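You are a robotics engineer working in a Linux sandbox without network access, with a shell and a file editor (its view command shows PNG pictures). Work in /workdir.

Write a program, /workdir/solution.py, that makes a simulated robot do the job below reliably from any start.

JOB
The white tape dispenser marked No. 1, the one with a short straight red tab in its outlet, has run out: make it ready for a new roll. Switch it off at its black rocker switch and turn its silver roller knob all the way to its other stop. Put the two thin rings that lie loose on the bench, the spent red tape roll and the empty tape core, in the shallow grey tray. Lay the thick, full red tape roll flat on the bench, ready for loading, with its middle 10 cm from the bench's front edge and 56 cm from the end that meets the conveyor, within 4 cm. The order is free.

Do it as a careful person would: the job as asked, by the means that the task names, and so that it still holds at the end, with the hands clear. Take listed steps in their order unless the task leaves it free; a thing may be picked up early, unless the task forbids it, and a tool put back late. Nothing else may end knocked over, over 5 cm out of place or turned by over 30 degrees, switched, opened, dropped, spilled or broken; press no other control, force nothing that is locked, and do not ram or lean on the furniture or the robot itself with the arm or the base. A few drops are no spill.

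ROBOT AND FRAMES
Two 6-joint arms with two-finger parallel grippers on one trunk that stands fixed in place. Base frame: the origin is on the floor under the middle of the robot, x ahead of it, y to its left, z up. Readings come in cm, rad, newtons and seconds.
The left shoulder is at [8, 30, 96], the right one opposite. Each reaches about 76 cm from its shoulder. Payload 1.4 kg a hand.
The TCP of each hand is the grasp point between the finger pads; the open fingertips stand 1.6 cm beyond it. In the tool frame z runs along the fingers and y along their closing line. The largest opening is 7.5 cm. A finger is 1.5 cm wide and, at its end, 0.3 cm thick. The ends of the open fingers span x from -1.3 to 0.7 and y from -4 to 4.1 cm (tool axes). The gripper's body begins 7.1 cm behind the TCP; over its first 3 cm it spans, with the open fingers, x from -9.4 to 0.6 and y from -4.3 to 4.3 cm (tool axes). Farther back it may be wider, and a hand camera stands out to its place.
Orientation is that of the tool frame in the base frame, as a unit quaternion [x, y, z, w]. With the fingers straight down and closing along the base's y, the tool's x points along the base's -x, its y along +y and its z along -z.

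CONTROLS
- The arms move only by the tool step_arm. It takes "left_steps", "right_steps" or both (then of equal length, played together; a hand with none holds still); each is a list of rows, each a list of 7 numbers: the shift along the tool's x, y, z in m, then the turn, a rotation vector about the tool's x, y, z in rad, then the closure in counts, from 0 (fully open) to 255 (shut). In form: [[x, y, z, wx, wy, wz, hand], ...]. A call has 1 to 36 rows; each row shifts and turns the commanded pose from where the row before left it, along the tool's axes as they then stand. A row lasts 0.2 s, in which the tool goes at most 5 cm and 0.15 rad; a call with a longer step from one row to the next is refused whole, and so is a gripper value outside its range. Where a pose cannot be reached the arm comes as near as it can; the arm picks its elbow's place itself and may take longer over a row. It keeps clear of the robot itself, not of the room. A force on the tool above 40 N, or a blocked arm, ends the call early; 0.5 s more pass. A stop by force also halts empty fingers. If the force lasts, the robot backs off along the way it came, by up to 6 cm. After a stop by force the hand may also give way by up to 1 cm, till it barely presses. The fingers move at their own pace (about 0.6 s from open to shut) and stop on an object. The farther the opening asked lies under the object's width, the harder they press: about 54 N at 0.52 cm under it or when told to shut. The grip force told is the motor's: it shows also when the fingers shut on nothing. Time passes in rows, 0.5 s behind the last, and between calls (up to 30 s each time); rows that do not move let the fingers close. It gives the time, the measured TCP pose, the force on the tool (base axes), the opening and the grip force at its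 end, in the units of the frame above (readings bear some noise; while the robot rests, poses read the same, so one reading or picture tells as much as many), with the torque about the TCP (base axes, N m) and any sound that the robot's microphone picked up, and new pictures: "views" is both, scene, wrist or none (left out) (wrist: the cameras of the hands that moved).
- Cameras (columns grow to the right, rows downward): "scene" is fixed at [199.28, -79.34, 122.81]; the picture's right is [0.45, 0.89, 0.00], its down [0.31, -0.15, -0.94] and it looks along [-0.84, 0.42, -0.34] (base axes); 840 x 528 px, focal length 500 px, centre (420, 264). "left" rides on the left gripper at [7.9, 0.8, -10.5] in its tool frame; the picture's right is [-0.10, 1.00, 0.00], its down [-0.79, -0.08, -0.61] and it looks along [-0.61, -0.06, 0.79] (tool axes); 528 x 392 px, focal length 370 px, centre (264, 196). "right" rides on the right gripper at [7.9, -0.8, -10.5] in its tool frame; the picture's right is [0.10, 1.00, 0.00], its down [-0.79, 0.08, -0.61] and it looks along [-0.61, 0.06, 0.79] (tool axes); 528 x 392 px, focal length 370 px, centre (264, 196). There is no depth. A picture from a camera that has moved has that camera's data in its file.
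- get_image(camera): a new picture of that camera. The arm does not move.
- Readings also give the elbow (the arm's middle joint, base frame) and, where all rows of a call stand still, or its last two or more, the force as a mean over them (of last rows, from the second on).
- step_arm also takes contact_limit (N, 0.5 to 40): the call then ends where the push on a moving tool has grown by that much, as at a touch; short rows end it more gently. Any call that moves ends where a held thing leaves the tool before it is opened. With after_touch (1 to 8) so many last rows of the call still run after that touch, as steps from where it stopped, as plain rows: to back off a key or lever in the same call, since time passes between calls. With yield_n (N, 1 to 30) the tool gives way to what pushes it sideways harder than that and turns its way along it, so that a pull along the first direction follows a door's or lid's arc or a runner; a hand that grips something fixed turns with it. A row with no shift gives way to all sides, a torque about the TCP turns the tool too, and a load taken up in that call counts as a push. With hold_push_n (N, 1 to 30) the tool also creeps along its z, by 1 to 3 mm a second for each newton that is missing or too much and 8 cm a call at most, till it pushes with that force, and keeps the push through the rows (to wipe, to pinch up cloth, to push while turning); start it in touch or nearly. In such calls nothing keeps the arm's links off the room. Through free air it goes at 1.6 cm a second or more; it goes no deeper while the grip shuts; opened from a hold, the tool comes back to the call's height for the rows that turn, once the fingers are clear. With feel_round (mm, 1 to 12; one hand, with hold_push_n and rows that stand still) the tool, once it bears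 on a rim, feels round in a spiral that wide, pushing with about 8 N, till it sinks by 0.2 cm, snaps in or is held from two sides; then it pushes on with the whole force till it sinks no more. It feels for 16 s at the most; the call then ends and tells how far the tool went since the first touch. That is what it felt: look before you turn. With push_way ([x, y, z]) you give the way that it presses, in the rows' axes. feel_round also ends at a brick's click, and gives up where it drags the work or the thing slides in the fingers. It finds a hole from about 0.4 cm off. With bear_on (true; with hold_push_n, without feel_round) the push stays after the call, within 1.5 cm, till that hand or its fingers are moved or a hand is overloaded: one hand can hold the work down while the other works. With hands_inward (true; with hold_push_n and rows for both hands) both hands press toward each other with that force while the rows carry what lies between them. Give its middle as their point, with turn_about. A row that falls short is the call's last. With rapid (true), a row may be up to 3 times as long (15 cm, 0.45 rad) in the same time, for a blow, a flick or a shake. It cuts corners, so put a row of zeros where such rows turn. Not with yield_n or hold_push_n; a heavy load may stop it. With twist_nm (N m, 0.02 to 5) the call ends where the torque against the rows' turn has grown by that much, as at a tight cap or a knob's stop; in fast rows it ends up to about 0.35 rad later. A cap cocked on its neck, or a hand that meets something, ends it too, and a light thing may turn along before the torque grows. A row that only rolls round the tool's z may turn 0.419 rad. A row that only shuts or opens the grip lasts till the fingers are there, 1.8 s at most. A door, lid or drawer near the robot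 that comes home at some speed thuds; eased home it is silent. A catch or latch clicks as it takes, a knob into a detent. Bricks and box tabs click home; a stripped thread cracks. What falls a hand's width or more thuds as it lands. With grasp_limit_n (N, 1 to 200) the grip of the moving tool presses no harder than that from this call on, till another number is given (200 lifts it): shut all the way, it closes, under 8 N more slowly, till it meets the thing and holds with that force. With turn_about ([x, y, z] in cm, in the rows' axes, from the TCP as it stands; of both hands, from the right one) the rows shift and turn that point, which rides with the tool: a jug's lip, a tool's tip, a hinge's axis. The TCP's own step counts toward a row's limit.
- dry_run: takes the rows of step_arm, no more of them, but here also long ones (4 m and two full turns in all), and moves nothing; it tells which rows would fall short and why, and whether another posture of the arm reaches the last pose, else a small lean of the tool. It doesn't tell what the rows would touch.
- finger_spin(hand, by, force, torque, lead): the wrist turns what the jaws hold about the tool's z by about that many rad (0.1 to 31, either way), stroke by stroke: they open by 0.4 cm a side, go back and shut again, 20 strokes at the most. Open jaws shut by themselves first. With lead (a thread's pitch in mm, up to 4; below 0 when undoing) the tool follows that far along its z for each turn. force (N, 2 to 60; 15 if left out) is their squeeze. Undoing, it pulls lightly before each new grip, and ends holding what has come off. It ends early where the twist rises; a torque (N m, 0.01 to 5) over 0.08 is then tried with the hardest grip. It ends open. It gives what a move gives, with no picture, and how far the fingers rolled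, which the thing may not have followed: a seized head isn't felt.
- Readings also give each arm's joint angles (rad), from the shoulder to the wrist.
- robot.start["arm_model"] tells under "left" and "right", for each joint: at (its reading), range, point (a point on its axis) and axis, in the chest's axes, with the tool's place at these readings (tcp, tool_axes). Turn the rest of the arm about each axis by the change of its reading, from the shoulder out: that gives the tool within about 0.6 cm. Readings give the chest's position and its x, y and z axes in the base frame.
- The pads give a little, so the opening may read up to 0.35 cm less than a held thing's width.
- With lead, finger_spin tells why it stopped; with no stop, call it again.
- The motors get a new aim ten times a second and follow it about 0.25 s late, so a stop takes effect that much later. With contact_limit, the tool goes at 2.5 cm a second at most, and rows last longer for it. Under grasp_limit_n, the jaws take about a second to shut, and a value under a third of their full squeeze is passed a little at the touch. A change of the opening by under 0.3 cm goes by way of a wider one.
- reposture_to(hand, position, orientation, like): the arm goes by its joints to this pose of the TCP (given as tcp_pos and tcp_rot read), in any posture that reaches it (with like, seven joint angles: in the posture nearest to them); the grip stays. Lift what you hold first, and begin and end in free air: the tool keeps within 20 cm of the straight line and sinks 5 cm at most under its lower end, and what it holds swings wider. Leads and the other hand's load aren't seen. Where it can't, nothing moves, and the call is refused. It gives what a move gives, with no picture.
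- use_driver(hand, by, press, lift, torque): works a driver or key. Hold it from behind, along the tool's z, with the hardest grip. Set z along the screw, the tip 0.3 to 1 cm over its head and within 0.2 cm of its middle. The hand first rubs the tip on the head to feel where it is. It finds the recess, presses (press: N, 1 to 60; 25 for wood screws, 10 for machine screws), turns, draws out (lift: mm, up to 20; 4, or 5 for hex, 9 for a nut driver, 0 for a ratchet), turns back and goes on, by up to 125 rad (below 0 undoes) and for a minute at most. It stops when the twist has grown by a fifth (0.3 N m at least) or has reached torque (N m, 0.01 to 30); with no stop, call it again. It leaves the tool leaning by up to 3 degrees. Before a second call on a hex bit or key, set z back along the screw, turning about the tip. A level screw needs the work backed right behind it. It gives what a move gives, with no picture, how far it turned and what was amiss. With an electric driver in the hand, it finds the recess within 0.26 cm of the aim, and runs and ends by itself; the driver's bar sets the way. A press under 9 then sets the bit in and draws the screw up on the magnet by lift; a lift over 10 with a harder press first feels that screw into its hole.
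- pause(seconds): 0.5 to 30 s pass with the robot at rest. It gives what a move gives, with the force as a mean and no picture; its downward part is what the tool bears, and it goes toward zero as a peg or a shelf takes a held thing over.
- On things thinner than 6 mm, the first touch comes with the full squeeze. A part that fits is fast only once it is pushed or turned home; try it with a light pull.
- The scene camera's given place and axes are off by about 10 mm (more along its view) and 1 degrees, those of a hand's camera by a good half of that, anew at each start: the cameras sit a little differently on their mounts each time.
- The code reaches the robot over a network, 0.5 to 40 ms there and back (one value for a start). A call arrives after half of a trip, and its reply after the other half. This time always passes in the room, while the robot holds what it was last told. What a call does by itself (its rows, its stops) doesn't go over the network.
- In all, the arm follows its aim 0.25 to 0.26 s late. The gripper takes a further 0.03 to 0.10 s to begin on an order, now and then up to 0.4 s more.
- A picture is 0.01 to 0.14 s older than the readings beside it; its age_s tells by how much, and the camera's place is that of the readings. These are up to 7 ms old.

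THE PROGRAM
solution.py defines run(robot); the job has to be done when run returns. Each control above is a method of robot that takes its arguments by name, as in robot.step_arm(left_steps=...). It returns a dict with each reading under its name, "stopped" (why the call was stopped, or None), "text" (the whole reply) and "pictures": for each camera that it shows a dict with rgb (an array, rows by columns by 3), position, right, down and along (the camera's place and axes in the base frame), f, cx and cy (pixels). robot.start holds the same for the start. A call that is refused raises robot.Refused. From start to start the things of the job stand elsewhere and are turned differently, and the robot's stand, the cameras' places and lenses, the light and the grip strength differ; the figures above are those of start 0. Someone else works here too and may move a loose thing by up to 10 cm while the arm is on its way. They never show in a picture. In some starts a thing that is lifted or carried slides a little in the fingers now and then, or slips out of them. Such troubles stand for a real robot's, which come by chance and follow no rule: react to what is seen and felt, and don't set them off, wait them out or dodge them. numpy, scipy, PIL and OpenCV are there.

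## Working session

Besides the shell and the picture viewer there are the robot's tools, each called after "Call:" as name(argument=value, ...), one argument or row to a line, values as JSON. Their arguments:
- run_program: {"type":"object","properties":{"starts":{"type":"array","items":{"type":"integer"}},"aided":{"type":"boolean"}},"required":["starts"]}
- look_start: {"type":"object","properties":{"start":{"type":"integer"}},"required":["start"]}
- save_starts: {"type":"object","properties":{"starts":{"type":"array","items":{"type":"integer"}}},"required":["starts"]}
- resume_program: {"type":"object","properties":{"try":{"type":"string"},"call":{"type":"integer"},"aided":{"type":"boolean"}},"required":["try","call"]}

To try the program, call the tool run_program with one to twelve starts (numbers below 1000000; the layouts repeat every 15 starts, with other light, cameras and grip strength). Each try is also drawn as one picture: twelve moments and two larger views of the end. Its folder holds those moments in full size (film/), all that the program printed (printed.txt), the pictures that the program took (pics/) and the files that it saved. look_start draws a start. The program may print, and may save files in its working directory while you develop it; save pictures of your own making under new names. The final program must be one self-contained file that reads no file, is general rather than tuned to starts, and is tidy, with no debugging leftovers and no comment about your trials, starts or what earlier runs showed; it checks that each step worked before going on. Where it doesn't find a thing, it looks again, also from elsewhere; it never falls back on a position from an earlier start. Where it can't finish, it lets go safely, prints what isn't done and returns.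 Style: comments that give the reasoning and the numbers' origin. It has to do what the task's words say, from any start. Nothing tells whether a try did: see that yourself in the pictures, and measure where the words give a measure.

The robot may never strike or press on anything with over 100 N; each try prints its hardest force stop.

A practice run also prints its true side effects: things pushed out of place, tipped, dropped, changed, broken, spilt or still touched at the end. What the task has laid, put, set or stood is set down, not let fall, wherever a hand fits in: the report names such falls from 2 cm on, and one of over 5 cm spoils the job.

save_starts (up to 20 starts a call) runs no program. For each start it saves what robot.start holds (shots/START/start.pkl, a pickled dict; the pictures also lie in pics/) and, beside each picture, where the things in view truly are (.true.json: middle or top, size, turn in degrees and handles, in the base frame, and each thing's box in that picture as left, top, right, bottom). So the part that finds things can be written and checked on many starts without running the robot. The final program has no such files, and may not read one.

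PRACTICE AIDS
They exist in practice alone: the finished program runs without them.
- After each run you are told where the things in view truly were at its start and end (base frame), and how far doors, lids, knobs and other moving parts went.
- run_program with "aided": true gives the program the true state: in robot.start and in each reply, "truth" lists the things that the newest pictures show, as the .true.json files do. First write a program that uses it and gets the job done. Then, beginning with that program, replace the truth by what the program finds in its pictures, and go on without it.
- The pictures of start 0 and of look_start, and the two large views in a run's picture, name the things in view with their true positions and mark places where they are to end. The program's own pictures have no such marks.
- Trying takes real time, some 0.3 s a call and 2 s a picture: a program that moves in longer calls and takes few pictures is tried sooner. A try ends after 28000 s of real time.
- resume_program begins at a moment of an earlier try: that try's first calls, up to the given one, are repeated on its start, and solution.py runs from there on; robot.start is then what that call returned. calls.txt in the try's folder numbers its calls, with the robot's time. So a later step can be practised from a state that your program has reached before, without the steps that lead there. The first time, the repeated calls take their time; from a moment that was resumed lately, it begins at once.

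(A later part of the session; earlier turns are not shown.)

```bash
cd /workdir/dev; grep -v "front \|disp " ../runs/009_start10/printed.txt | sed 's/np.float64//g; s/array//g; s/the force on the tool changed by as much as was asked; the commanded pose now//' | cut -c1-230 | sed -n '91,135p'
```

```text
   survey 3 [(([70.07,  7.6 , 77.84]), (0.94), (0.85)), (([ 58.05, -11.72,  79.29]), (0.96), (1.0)), (([69.97, -9.69, 78.62]), (0.96), (0.83)), (([62.62, 31.65, 79.2 ]), (0.89), (1.0))]
   pinch 1.5 4.0 [f1 p40 a110 s14]
   ring [ 58.34 -11.39  78.85] 0.89 0.89 tip [48.61 -8.46 89.66] spen[58.7, -10.8, 79.0]0 empt[70.4, -8.1, 79.0]0 tape[63.2, 32.7, 79.0]0 wast[70.0, 9.0, 80.5]0
   ring [ 58.61 -11.15  78.7 ] 0.84 1.0 tip [51.99 -7.67 84.92] spen[58.7, -10.8, 79.0]0 empt[70.4, -8.1, 79.0]0 tape[63.2, 32.7, 79.0]0 wast[70.0, 9.0, 80.5]0
   down [ 0.12 -0.18 -0.16] [-6.4  5.8  2.6]
   shut [ 0.22 -0.2  -0.36] [ 0.7 -0.5  1.3] 0.34
   place [64.86 11.61 79.1 ] 11.6 [f1 p40 a130 s0]
   tray [70.07  7.6  77.84 -0.05  0.    0.  ] 0.0 0.0 was [70.07  7.6  77.84] spen[62.9, 11.8, 89.2]5 empt[70.4, -8.1, 79.0]0 tape[63.2, 32.7, 79.0]0 wast[70.0, 9.0, 80.5]0
   place [63.58  4.22 79.1 ] 9.4 [f1 p40 a80 s0]
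   tray [69.14  7.73 78.2  -0.04  0.    0.  ] 0.0 0.0 was [69.14  7.73 78.2 ] spen[60.7, 5.7, 87.4]2 empt[70.4, -8.1, 79.0]0 tape[63.2, 32.7, 79.0]0 wast[70.0, 9.0, 80.5]0
   place [60.75  4.13 79.1 ] 5.3 [f1 p40 a90 s0]
   tray [64.53  7.7  79.54 -0.04  0.    0.  ] 0.0 0.0 was [64.53  7.7  79.54] spen[58.0, 5.6, 87.4]2 empt[70.4, -8.1, 79.0]0 tape[63.2, 32.7, 79.0]0 wast[70.0, 9.0, 80.5]0
TROUBLE the tray does not stay in its place spen[38.3, 12.4, 102.6]15 empt[70.4, -8.1, 79.0]0 tape[63.2, 32.7, 79.0]0 wast[70.0, 9.0, 80.5]0
Not done: the thin rings are not both in the tray (the tray does not stay in its place).
== lay_roll
   survey 3 [(([70.12,  7.59, 77.8 ]), (0.94), (0.85)), (([ 57.82, -12.07,  79.37]), (0.93), (1.0)), (([69.94, -9.62, 78.67]), (0.97), (0.83)), (([62.67, 31.64, 79.27]), (0.88), (1.0))]
   goal [63.44 -7.96 78.7 ] [62.67 31.64 79.27]
   pinch 0.0 5.6 [f-1 p30 a270 s0]
   ring [62.59 32.22 78.66] 0.72 0.81 tip [56.28 26.53 90.33] spen[58.4, -11.0, 79.0]0 empt[70.4, -8.1, 79.0]0 tape[63.2, 32.7, 79.0]0 wast[70.0, 9.0, 80.5]0
   ring [63.08 32.47 78.5 ] 0.65 0.86 tip [59.14 27.31 85.9 ] spen[58.4, -11.0, 79.0]0 empt[70.4, -8.1, 79.0]0 tape[63.2, 32.7, 79.0]0 wast[70.0, 9.0, 80.5]0
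   down [ 0.14 -0.11 -0.3 ] [-6.9  0.9  1.9]
   shut [ 0.17 -0.06 -0.29] [-7.  -0.2  1.6] 2.52
   place [63.44 -7.96 78.5 ] 5.8 [f-1 p30 a160 s28]
   low [ 1.12 -0.85  2.28] [-8.1  5.2  2.8] 2.45 spen[60.0, -12.5, 78.9]1 empt[70.4, -8.1, 79.0]0 tape[63.8, -8.2, 83.6]34 wast[70.0, 9.2, 80.5]0
   place [63.44 -7.96 78.5 ] 4.9 [f-1 p30 a150 s28]
   low [ 0.6  -0.73  1.06] [-15.4   8.8   1.8] 2.45 spen[60.8, -13.4, 79.0]0 empt[70.4, -8.1, 79.0]0 tape[63.5, -7.8, 82.2]32 wast[69.7, 12.1, 80.5]0
   survey 3 [(([69.76, 10.59, 78.18]), (1.0), (0.88))]
   survey 4 [(([69.99, 10.96, 78.06]), (1.0), (0.91))]
   survey 5 [(([69.99, 10.96, 78.06]), (1.0), (0.91))]
   survey 6 [(([69.99, 10.96, 78.06]), (1.0), (0.91))]
   survey 7 [(([69.99, 10.96, 78.06]), (1.0), (0.91))]
   survey 8 [(([69.99, 10.96, 78.06]), (1.0), (0.91))]
TROUBLE the full roll is not to be seen spen[60.8, -13.4, 79.0]0 empt[70.4, -8.1, 79.0]0 tape[63.6, -7.5, 81.0]0 wast[69.7, 12.1, 80.5]0
== lay_roll
   survey 3 [(([69.75, 10.52, 78.17]), (1.0), (0.87)), (([63.37, -8.88, 78.97]), (0.72), (0.64))]
   survey 4 [(([69.99, 10.97, 78.11]), (1.0), (0.92)), (([63.37, -8.88, 78.97]), (0.72), (0.64))]
   survey 5 [(([69.99, 10.97, 78.11]), (1.0), (0.92)), (([63.37, -8.88, 78.97]), (0.72), (0.64))]
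   survey 6 [(([69.99, 10.97, 78.11]), (1.0), (0.92)), (([63.37, -8.88, 78.97]), (0.72), (0.64))]
   survey 7 [(([69.99, 10.97, 78.11]), (1.0), (0.92)), (([63.37, -8.88, 78.97]), (0.72), (0.64))]
   survey 8 [(([69.99, 10.97, 78.11]), (1.0), (0.92)), (([63.37, -8.88, 78.97]), (0.72), (0.64))]
   goal [63.3  -8.06 78.5 ] [63.37 -8.88 78.97]
== <lambda>
calls 442 time 711.7
```

```bash
cd /workdir/dev; wc -l *.py; cat a_geom.py
```

```text
    90 a_geom.py
   115 b2_see.py
   430 b_see.py
    43 base.py
   123 c_arm.py
   151 d_plan.py
     9 data.py
    52 dbase.py
    24 e1.py
    35 e2.py
    45 e3.py
    80 e4.py
     8 ed.py
   572 f_job.py
    79 fast.py
    27 fr.py
    18 h.py
    51 kin.py
    28 ov.py
    25 pnp0.py
    16 reach.py
    24 spy.py
    26 st3.py
    28 study2.py
    18 t1.py
     9 t10.py
    13 t11.py
    23 t12.py
    28 t2.py
    10 t3.py
    18 t4.py
    19 t5.py
     7 t6.py
    19 t7.py
     4 t8.py
    17 t9.py
    19 view.py
  2303 total
import contextlib
import itertools

import cv2
import numpy as np
from scipy import ndimage
from scipy.optimize import least_squares
from scipy.spatial.transform import Rotation

UP = np.array([0.0, 0.0, 1.0])
FINGERS_DOWN = np.diag([-1.0, 1.0, -1.0])


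def turn(vector):
    return Rotation.from_rotvec(vector).as_matrix()


def turn_of(matrix):
    return Rotation.from_matrix(matrix).as_rotvec()


def about(axis, angle):
    return turn(np.multiply.outer(angle, np.asarray(axis, float)))


def unit(vector):
    return vector / np.linalg.norm(vector, axis=-1, keepdims=True)


def level(angle):
    """The level direction(s) at this angle from the base's x."""
    angle = np.asarray(angle, float)
    return np.stack([np.cos(angle), np.sin(angle), np.zeros_like(angle)], -1)


def tool_frame(heading, lean, side=0.0, roll=0.0):
    """Fingers down, then leaned away from the robot, swung to the left and rolled (rad)."""
    return (about(UP, heading) @ about([0, -1, 0], lean) @ about([1, 0, 0], side)
            @ FINGERS_DOWN @ about(UP, roll))


class Reach:
    """Closed-form posture of one arm, built from robot.start["arm_model"]."""

    def __init__(self, start, side):
        model = start["arm_model"][side]
        points = np.array(model["point"]) + start["chest position"]
        tcp = np.array(model["tcp"]) + start["chest position"]
        axes = np.array(model["tool_axes"]).T
        self.low, self.high = np.array(model["range"]).T
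        self.foot = points[0, :2]
        self.shoulder = np.linalg.norm(points[1, :2] - self.foot), points[1, 2]
        upper, fore = points[3] - points[1], points[4] - points[3]
        self.upper, self.fore = np.linalg.norm(upper), np.linalg.norm(fore)
        self.straight = model["at"][3] - np.arccos(unit(upper) @ unit(fore))
        wrist = points[6] + axes[:, 2] * ((points[5] - points[6]) @ axes[:, 2])
        self.wrist = axes.T @ (wrist - tcp)
        self.link = np.linalg.norm(wrist - points[4])

    def heading(self, point):
        return np.arctan2(point[..., 1] - self.foot[1], point[..., 0] - self.foot[0])

    def angles(self, p, R):
        """The arguments of tool_frame that the joints take for this pose."""
        heading = self.heading(p + R @ self.wrist)
        out, left = level(heading), level(heading + np.pi / 2)
        along = np.einsum("...i,...ij->...j", out, R)
        across = np.einsum("...i,...ij->...j", left, R)
        return np.stack([heading, np.arctan2(along[..., 2], -R[..., 2, 2]),
                         np.arcsin(np.clip(across[..., 2], -1, 1)),
                         np.arctan2(across[..., 0], across[..., 1])], -1)

    def room(self, p, R):
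        """How far a pose lies inside the arm's limits, in cm (0.1 rad of a joint counts as 1)."""
        _, lean, side, roll = np.moveaxis(self.angles(p, R), -1, 0)
        wrist = p + R @ self.wrist
        out = (np.linalg.norm(wrist[..., :2] - self.foot, axis=-1)
               - self.link * np.sin(lean) - self.shoulder[0])
        rise = wrist[..., 2] + self.link * np.cos(lean) - self.shoulder[1]
        span = np.hypot(out, rise)
        bend = np.arccos(np.clip((span ** 2 - self.upper ** 2 - self.fore ** 2)
                                 / (2 * self.upper * self.fore), -1, 1))
        shoulder = np.pi / 2 - np.arctan2(rise, out) - np.arctan2(
            self.fore * np.sin(bend), self.upper + self.fore * np.cos(bend))
        elbow = bend + self.straight
        pitch = np.pi - lean - shoulder - elbow
        joints = np.minimum.reduce([self.high[4] - np.abs(pitch), 1.3 - np.abs(side),
                                    self.high[6] - np.abs(roll), self.high[3] - elbow,
                                    shoulder - self.low[1]])
        return np.minimum(self.upper + self.fore - span, 10 * joints)
```

```bash
cd /workdir/dev; cat b_see.py
```

```text
# ----------------------------------------------------------------------------------------------
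# Seeing. The hand's place is read to a few mm, but its attitude only to some degrees. So each
# thing is fitted by its known shape together with the tilt of the hand about the TCP, which
# gives its place relative to the fingers in a truly level frame.
# ----------------------------------------------------------------------------------------------

# The fingertip that the cameras see as the end of each finger's outline (tool x, z); it lies
# half a finger's thickness outside the pad.
TIP = np.array([0.45, 0.0, 1.5])
# Outlines of the two open fingers in the right camera (the left one sees them mirrored): the
# tip's mean pixel, then rows below the tip with the left and right border in pixels.
FINGER_ROWS = [0, 2, 6, 12, 20, 30, 60, 100, 150, 260]
FINGER_OUTLINES = [
    ((161, 153), [-2.5, -4.1, -7.5, -12.2, -18.6, -26.8, -59, -108, -175, -330],
     [2.5, 4.1, 5.1, 5.5, 5.8, 5.4, 2.1, -3.6, -11, -25]),
    ((364, 170), [-2.5, -4.1, -5.6, -7.5, -9.8, -10.6, -11.1, -10.6, -9.6, -8],
     [2.5, 4.1, 7.1, 11.6, 17.1, 24.2, 51, 93, 150, 280])]
# The hand cameras on their grippers, from the robot's description (right hand; left mirrored).
CAMERA_PLACE = np.array([7.9, -0.8, -10.5])
CAMERA_AXES = np.array([[0.1, 0.995, 0.0], [-0.788, 0.079, -0.61], [-0.607, 0.061, 0.792]]).T


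def finger_polygon(index, tip):
    _, left, right = FINGER_OUTLINES[index]
    outline = np.vstack([np.column_stack([left, FINGER_ROWS]),
                         np.column_stack([right, FINGER_ROWS])[::-1]])
    return outline + tip


def draw(shape, polygons):
    """An antialiased mask of polygons given in pixel-corner coordinates."""
    canvas = np.zeros((4 * shape[0], 4 * shape[1]), np.uint8)
    for polygon in polygons:
        cv2.fillPoly(canvas, [np.round(4 * np.asarray(polygon) - 0.5).astype(np.int32)], 255)
    return cv2.resize(canvas, shape[::-1], interpolation=cv2.INTER_AREA).astype(np.float32) / 255


def peak_offset(before, top, after):
    return np.clip(0.5 * (before - after) / np.minimum(before - 2 * top + after, -1e-9), -0.5, 0.5)


class Mount:
    """Where a hand's camera truly sits, found from its own open fingertips."""

    def __init__(self, side, pictures):
        self.mirrored = side == "left"
        backdrop = np.mean([self.not_finger(p["rgb"]) for p in pictures], 0)
        backdrop = np.minimum(backdrop / 0.6, 1).astype(np.float32)
        if self.mirrored:
            backdrop = backdrop[:, ::-1].copy()
        self.shape, self.f = backdrop.shape, pictures[0]["f"]
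        self.centre = np.array([pictures[0]["cx"], pictures[0]["cy"]])
        self.tips, matches = zip(*(self.find_tip(backdrop, i) for i in (0, 1)))
        self.match = min(matches)

        def misfit(shift):
            return np.concatenate([(self.tip_pixel(i, 7.5, shift) - self.tips[i]) for i in (0, 1)])
        self.offset = least_squares(misfit, np.zeros(3)).x
        self.shift = self.offset * [-1 if self.mirrored else 1, 1, 1]

    @staticmethod
    def not_finger(rgb):
        """The fingers are dark and colourless; what lies behind them changes between views."""
        image = cv2.GaussianBlur(rgb.astype(np.float32), (0, 0), 0.6)
        grey = image.mean(2)
        colour = np.ptp(image, axis=2) / (grey + 20)
        return np.clip(np.maximum((colour - 0.12) / 0.2, (grey - 115) / 60), 0, 1)

    @staticmethod
    def find_tip(backdrop, index):
        # The mount is off by up to 2 cm, which moves a tip by up to 55 pixels.
        u, v = FINGER_OUTLINES[index][0]
        template = 1 - draw((36, 48), [finger_polygon(index, (24, 12))])
        score = cv2.matchTemplate(backdrop[v - 67:v + 79, u - 79:u + 79], template,
                                  cv2.TM_CCOEFF_NORMED)
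        row, col = np.add(np.unravel_index(score[1:-1, 1:-1].argmax(), (109, 109)), 1)
        tip = np.array([u - 55 + col + peak_offset(*score[row, col - 1:col + 2]),
                        v - 55 + row + peak_offset(*score[row - 1:row + 2, col])])
        return tip, score[row, col]

    def tip_pixel(self, index, opening, offset):
        tip = TIP + [0, (2 * index - 1) * (opening / 2 + 0.15), 0]
        seen = (tip - CAMERA_PLACE) @ CAMERA_AXES - offset
        return self.centre + self.f * seen[:2] / seen[2]

    def clear(self, opening):
        """The pixels that the fingers leave free at this opening."""
        polygons = []
        for index in (0, 1):
            polygon = finger_polygon(index, self.tip_pixel(index, opening, self.offset))
            # The finger's root is nearer to the camera and so travels farther in the picture.
            depth = (polygon[:, 1] - polygon[0, 1]) / 150
            inward = (1 - 2 * index) * (7.5 - opening) * 6 * depth
            polygons += [polygon, polygon + np.outer(inward, [1, 0])]
        hidden = cv2.dilate(draw(self.shape, polygons), np.ones((11, 11))) > 0.1
        hidden[335:] = True  # the gripper's rail
        return ~hidden[:, ::-1] if self.mirrored else ~hidden


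class View:
    """One picture of a hand's camera, with the maps that the finders work on.

    known is the hand's tilt as far as it has been seen, or None; the finders look for the rest.
    """

    def __init__(self, picture, mount, tcp, opening, known=None):
        self.axes = np.array([picture["right"], picture["down"], picture["along"]], float).T
        self.eye = np.array(picture["position"]) + self.axes @ mount.shift
        self.f, self.centre = picture["f"], np.array([picture["cx"], picture["cy"]])
        self.tcp = np.array(tcp, float)
        self.known, self.doubt = np.zeros(2), 0.07  # the attitude is off by 2 to 6 degrees
        if known is not None:
            self.straighten(known)
        self.tray = self.found = None
        self.clear = mount.clear(opening).astype(np.float32)
        self.rgb = picture["rgb"]  #DBG
        image = cv2.GaussianBlur(picture["rgb"].astype(np.float32), (0, 0), 0.7)
        red, green, blue = cv2.split(image)
        grey = (red + green + blue) / 3
        # Ratios, since the exposure changes from view to view.
        self.light = np.log(green + 25)
        self.red = (red - green) / (grey + 25)

    def straighten(self, known):
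        """About 1.5 degrees change with the posture and so stay in doubt."""
        self.eye, self.axes = self.place(known - self.known)
        self.known, self.doubt = known, 0.025

    def place(self, tilt):
        """The camera's place and axes if the hand is tilted by this much about the TCP."""
        T = turn([tilt[0], tilt[1], 0])
        return self.tcp + T @ (self.eye - self.tcp), T @ self.axes

    def project(self, points, tilt=(0, 0)):
        eye, axes = self.place(tilt)
        seen = (points - eye) @ axes
        return self.centre + self.f * seen[..., :2] / np.maximum(seen[..., 2:], 0.1)

    @staticmethod
    def sample(image, pixels):
        flat = (pixels.reshape(len(pixels), -1, 2) - 0.5).astype(np.float32)
        values = cv2.remap(image, np.clip(flat, -9, 9999), None, cv2.INTER_LINEAR)
        return values.reshape(pixels.shape[:-1])

    def read(self, image, points, tilt=(0, 0)):
        """The map's values at these places, and whether each is in sight."""
        pixels = self.project(points, tilt)
        free = (self.sample(self.clear, pixels) > 0.99) & ~self.screened(points)
        return self.sample(image, pixels), free

    def screened(self, points):
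        """Whether a wall of the tray stands between the camera and these low places."""
        if self.tray is None:
            return np.zeros(points.shape[:-1], bool)
        start, eye = self.tray.local(points), self.tray.local(self.eye)
        at_rim = start + (eye - start) * (TRAY_HEIGHT - start[..., 2:]) / (eye[2] - start[..., 2:])
        inside, through = (np.all(np.abs(p[..., :2]) < TRAY_RIM - 0.4, -1) for p in (start, at_rim))
        return inside != through


class Sighting:
    """A thing's place and turn, the tilt of the hand that saw it, and how well its edges fit."""

    def __init__(self, state, fit=0.0, seen=0.0):
        self.state = np.array(state, float)
        self.place, self.yaw, self.tilt = self.state[:3], self.state[3], self.state[4:]
        self.fit, self.seen = fit, seen

    def at(self, local):
        return self.place + np.asarray(local, float) @ about(UP, self.yaw).T

    def local(self, points):
        return (points - self.place) @ about(UP, self.yaw)

    def anew(self):
        """The guess to begin with in another picture."""
        return Sighting([*self.state[:4], 0, 0])

    def distance(self, place):
        return np.linalg.norm((self.place - place)[:2])


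def line(start, end, side, channel, count):
    """Edge points: place, direction, the way to the side where the map is higher, and map."""
    start, end = np.array(start, float), np.array(end, float)
    points = start + np.linspace(0, 1, count)[:, None] * (end - start)
    return np.hstack([points, np.tile([*unit(end - start), *side, channel], (count, 1))])


def arc(radius, height, angles, outward, channel):
    out = level(angles)
    return np.hstack([radius * out + height * UP, level(angles + np.pi / 2), outward * out,
                      np.full((len(out), 1), channel)])


def fit_edges(view, maps, model, guess, height, reaches=(10, 7, 5, 3, 3), spread=20.0):
    """Move a model till its edges lie on those of the picture.

    maps are (image, least step) pairs; model(eye) lists the edges seen from eye; height is the
    thing's expected z and how far that may be off; spread tells the same of the guessed place.
    """
    now = guess
    for reach in reaches:
        edges = model(now.local(view.place(now.tilt)[0]))
        points = edges[:, :3]
        pixels, ahead, aside = (view.project(now.at(points + 0.01 * way), now.tilt)
                                for way in (0, edges[:, 3:6], edges[:, 6:9]))
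        normal = unit(ahead - pixels + 1e-9)[:, ::-1] * [1, -1]
        normal *= np.sign(np.sum(normal * (aside - pixels), 1))[:, None]
        steps = np.arange(-reach - 2, reach + 3)
        probes = pixels[:, None] + normal[:, None] * steps[:, None]
        profile = np.zeros(probes.shape[:2])
        for channel, (image, least) in enumerate(maps):
            profile += (edges[:, 9:] == channel) * view.sample(image, probes) / least
        free = view.sample(view.clear, probes) > 0.99
        slope = (profile[:, 2:] - profile[:, :-2]) * free[:, 2:] * free[:, :-2]
        crest = (slope[:, 1:-1] >= slope[:, :-2]) & (slope[:, 1:-1] >= slope[:, 2:])
        strength = np.sqrt(np.maximum(slope[:, 1:-1], 0)) * crest
        best = np.argmax(strength * np.exp(-0.7 * (steps[2:-2] / reach) ** 2), 1)
        rows = np.arange(len(best))
        offset = steps[best + 2] + peak_offset(*(slope[rows, best + k] for k in (0, 1, 2)))
        in_sight = free[:, reach:reach + 5].all(1) & ~view.screened(now.at(points))
        found = in_sight & (strength[rows, best] > 1)
        if found.sum() < 12:
            return Sighting(now.state)
        targets, normal = (pixels + normal * offset[:, None])[found], normal[found]

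        def gaps(state):
            trial = Sighting(state)
            return np.sum((view.project(trial.at(points[found]), trial.tilt) - targets) * normal, 1)

        def misfit(state):
            # Errors along one edge go together, so its points count for less than their number.
            gap = gaps(state) / (0.2 * reach)
            return np.concatenate([0.6 * np.sign(gap) * np.sqrt(np.log1p(gap ** 2)),
                                   state[4:] / view.doubt, [(state[2] - height[0]) / height[1]],
                                   (state - guess.state)[:2] / spread,
                                   (state - now.state)[[0, 1, 3]] / [8, 8, 0.5]])
        state = least_squares(misfit, now.state, x_scale=[1, 1, 1, 0.05, 0.05, 0.05],
                              max_nfev=15).x
        now = Sighting(state, np.sum(np.abs(gaps(state)) < 1.6) / in_sight.sum(), in_sight.mean())
    return now


CELL = 0.5  # cm a pixel of the plan views


def plan_grid(x_range, y_range):
    return np.stack(np.meshgrid(np.arange(*x_range, CELL), np.arange(*y_range, CELL), [0.0],
                                indexing="ij"), -1)[:, :, 0]


def sweep(view, image, heights, grid, templates, apart, most):
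    """The best places for a template in the picture laid out as a plan.

    templates are (yaw, zones); a zone is (mask, weight) and scores the mean of the map on its
    part in sight. With two heights the map has to be high at both, as on an upright body.
    """
    top = np.full(grid.shape[:2], -9.0)
    how = np.zeros(grid.shape[:2] + (3,))
    tilts = (-view.doubt, 0, view.doubt) if view.doubt > 0.03 else (0,)
    for tilt in itertools.product(tilts, repeat=2):
        layers, free = zip(*(view.read(image, grid + z * UP, tilt) for z in heights))
        free = np.all(free, 0).astype(np.float32)
        plan = np.min(layers, 0) * free
        for yaw, zones in templates:
            score = 0
            for mask, weight in zones:
                kernel = (mask / mask.sum()).astype(np.float32)
                share, total = (cv2.filter2D(m, -1, kernel, borderType=cv2.BORDER_CONSTANT)
                                for m in (free, plan))
                # What is out of sight counts as a little evidence for nothing in particular.
                score = score + weight * (total + 0.4 * 0.25 * (1 - share)) / (0.25 + 0.75 * share)
            better = score > top
            top[better], how[better] = score[better], (yaw, *tilt)
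    guesses = []
    for _ in range(most):
        at = np.unravel_index(top.argmax(), top.shape)
        if top[at] < 0.3:
            break
        guesses.append(Sighting([*grid[at][:2], heights[0], *how[at]], top[at]))
        top[np.linalg.norm(grid - grid[at], axis=-1) < apart] = -9
    return guesses


def template_axes(radius, yaw=0.0):
    x, y, _ = np.moveaxis(plan_grid((-radius, radius + CELL), (-radius, radius + CELL))
                          @ about(UP, yaw), -1, 0)
    return x, y


def ramp(image, low, high):
    return np.clip((image - low) / (high - low), 0, 1)


# Rings (cm). All are wound on the usual 3 inch core and are as high as the tape is wide.
BORE, RING_HEIGHT = 3.8, 2.0
THIN, THICK = 4.22, 6.25  # outer radius of the two thin rings and of the full roll


def ring_edges(outer):
    def model(eye):
        angles = np.linspace(0, 2 * np.pi, 60, endpoint=False)
        facing = level(angles) @ eye
        outside, inside = angles[facing > outer + 1.5], angles[facing < BORE - 1.5]
        # The foot of the inner wall shows only where the ray to it passes through the hole.
        foot = BORE * level(inside)
        through = np.linalg.norm((foot + (eye - foot) * RING_HEIGHT / eye[2])[:, :2], axis=1)
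        return np.vstack([arc(outer, RING_HEIGHT, angles[facing < outer], -1, 0),
                          arc(BORE, RING_HEIGHT, angles[facing > BORE], 1, 0),
                          arc(outer, 0, outside, -1, 0),
                          arc(BORE, 0, inside[through < BORE - 0.5], 1, 0),
                          arc(outer, RING_HEIGHT, outside, -1, 1),
                          arc(BORE, RING_HEIGHT, inside, 1, 1)])
    return model


def fit_ring(view, outer, guess, height, **options):
    """A ring is redder than bench and tray, and its top is lighter than its walls."""
    maps = [(np.minimum(view.red, 0.2), 0.03), (view.light, 0.08)]
    return fit_edges(view, maps, ring_edges(outer), guess, height, **options)


def find_rings(view, outer, grid, height):
    radius = np.hypot(*template_axes(9))
    zones = [((radius > BORE - 0.1) & (radius < outer + 0.1), 1.0), (radius < 2.0, -0.6),
             (np.abs(radius - outer - 2.2) < 0.3, -0.6)]
    reddish = cv2.dilate(ramp(view.red, 0.04, 0.14), np.ones((5, 5)))
    rings = []
    for guess in sweep(view, reddish, [height[0] + RING_HEIGHT / 2], grid, [(0, zones)], 3, 5):
        guess.state[2] = height[0]
        ring = fit_ring(view, outer, guess, height, reaches=(14, 10, 7, 5, 3, 3))
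        # The model of the one size fits up to 0.65 of the edges of a ring of the other.
        if ring.fit > 0.68 and ring.seen > 0.35:
            rings.append(ring)
    return distinct(rings, 5)


def distinct(sightings, apart):
    kept = []
    for one in sorted(sightings, key=lambda s: -s.fit * (1 + s.seen)):
        if all(one.distance(other.place) > apart for other in kept):
            kept.append(one)
    return kept


# The dispenser (cm), measured on pictures of it: the origin is on its top under the rocker's
# middle, x runs to its back and y to its left.
PANEL = (-1.3, 11.5, 1.7)        # the dark key panel: front, back, half width
HOUSING = (-2.4, 19.25, -2.7, 11.0)  # front, back, right, left
SLOT = (2.5, 3.3, 8.45)          # the reel's slot: front, right, left
HOUSING_HEIGHT = 15.4


def dispenser_edges(_eye):
    front, back, half = PANEL
    return np.vstack([
        line((front, -half + 0.3, 0), (front, half - 0.3, 0), (-1, 0, 0), 0, 16),
        line((back, -half + 0.3, 0), (back, half - 0.3, 0), (1, 0, 0), 0, 10),
        line((front + 0.3, -half, 0), (back - 0.3, -half, 0), (0, -1, 0), 0, 30),
        line((front + 0.3, half, 0), (back - 0.3, half, 0), (0, 1, 0), 0, 30),
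        line((SLOT[0] + 1, SLOT[1], 0), (17, SLOT[1], 0), (0, -1, 0), 0, 16),
        line((SLOT[0] + 1, SLOT[2], 0), (17, SLOT[2], 0), (0, 1, 0), 0, 16),
        line((SLOT[0], SLOT[1] + 0.5, 0), (SLOT[0], SLOT[2] - 0.5, 0), (-1, 0, 0), 0, 12),
        line((HOUSING[1], -1.5, 0), (HOUSING[1], 2, 0), (-1, 0, 0), 0, 8),
        line((0, HOUSING[3], 0), (17, HOUSING[3], 0), (0, -1, 0), 0, 10)])


def fit_dispenser(view, guess, height, **options):
    # Only steps up to white count, so that the keys and the lit display make no edges.
    white = np.percentile(view.light, 97)
    maps = [(ramp(view.light, white - 0.75, white), 0.1)]
    return fit_edges(view, maps, dispenser_edges, guess, height, **options)


def find_dispensers(view, grid, height):
    """A dispenser's top is white, with the dark panel and the dark slot in it."""
    templates = []
    for yaw in np.radians(np.arange(-42, 43, 6)):
        x, y = template_axes(22, yaw)
        panel = (x > PANEL[0]) & (x < PANEL[1]) & (np.abs(y) < PANEL[2])
        slot = (x > SLOT[0]) & (x < HOUSING[1]) & (y > SLOT[1]) & (y < SLOT[2])
        top = (x > HOUSING[0]) & (x < HOUSING[1]) & (y > HOUSING[2]) & (y < HOUSING[3])
        templates.append((yaw, [(top & ~panel & ~slot, 1.0), (panel, -0.6), (slot, -0.4)]))
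    white = np.percentile(view.light, 97)
    bright = ramp(view.light, white - 0.55, white - 0.2) * ramp(view.red, -0.2, -0.08)
    found = [fit_dispenser(view, guess, height)
             for guess in sweep(view, bright, [height[0]], grid, templates, 4, 4)]
    return distinct([d for d in found if d.fit > 0.78 and d.seen > 0.45], 8)


# The tray (cm): half length and half width at the rim and at the foot, and its height.
TRAY_RIM, TRAY_FOOT, TRAY_HEIGHT = np.array([13.5, 10.0]), np.array([12.7, 9.2]), 5.0


def tray_edges(eye):
    edges = []
    for axis, sign in ((0, -1), (0, 1), (1, -1), (1, 1)):
        out, along = sign * np.eye(3)[axis], np.eye(3)[1 - axis]

        def edge(half, z, channel):
            middle, run = out * half[axis] + z * UP, along * (half[1 - axis] - 2.5)
            return line(middle - run, middle + run, -out, channel, 22)
        wall = out * TRAY_HEIGHT - UP * (TRAY_RIM - TRAY_FOOT)[axis]
        if (eye - out * TRAY_FOOT[axis]) @ unit(wall) > 1.5:
            edges += [edge(TRAY_FOOT, 0, 0), edge(TRAY_RIM, TRAY_HEIGHT, 1)]
        else:
            edges.append(edge(TRAY_RIM, TRAY_HEIGHT, 0))
    return np.vstack(edges)


def fit_tray(view, guess, height, **options):
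    """The tray is less green than the bench, and its rim is lighter than its outer wall."""
    maps = [(np.minimum(view.red, 0), 0.04), (view.light, 0.08)]
    return fit_edges(view, maps, tray_edges, guess, height, **options)


def find_tray(view, grid, height):
    templates = []
    for yaw in np.radians(np.arange(-90, 90, 10)):
        x, y = template_axes(20, yaw)
        beyond = np.maximum(np.abs(x) - TRAY_RIM[0], np.abs(y) - TRAY_RIM[1])
        templates.append((yaw, [(beyond < -3, 0.4), ((beyond < -0.5) & (beyond > -3), 0.6),
                                ((beyond > 0.5) & (beyond < 2.5), -1.0)]))
    grey = ramp(view.red, -0.2, -0.12) * ramp(-view.red, -0.12, -0.04)
    found = [fit_tray(view, guess, height, reaches=(20, 14, 10, 7, 5, 3, 3)) for guess in
             sweep(view, grey, [height[0], height[0] + TRAY_HEIGHT], grid, templates, 4, 4)]
    return distinct([t for t in found if t.fit > 0.55 and t.seen > 0.4], 99)
```

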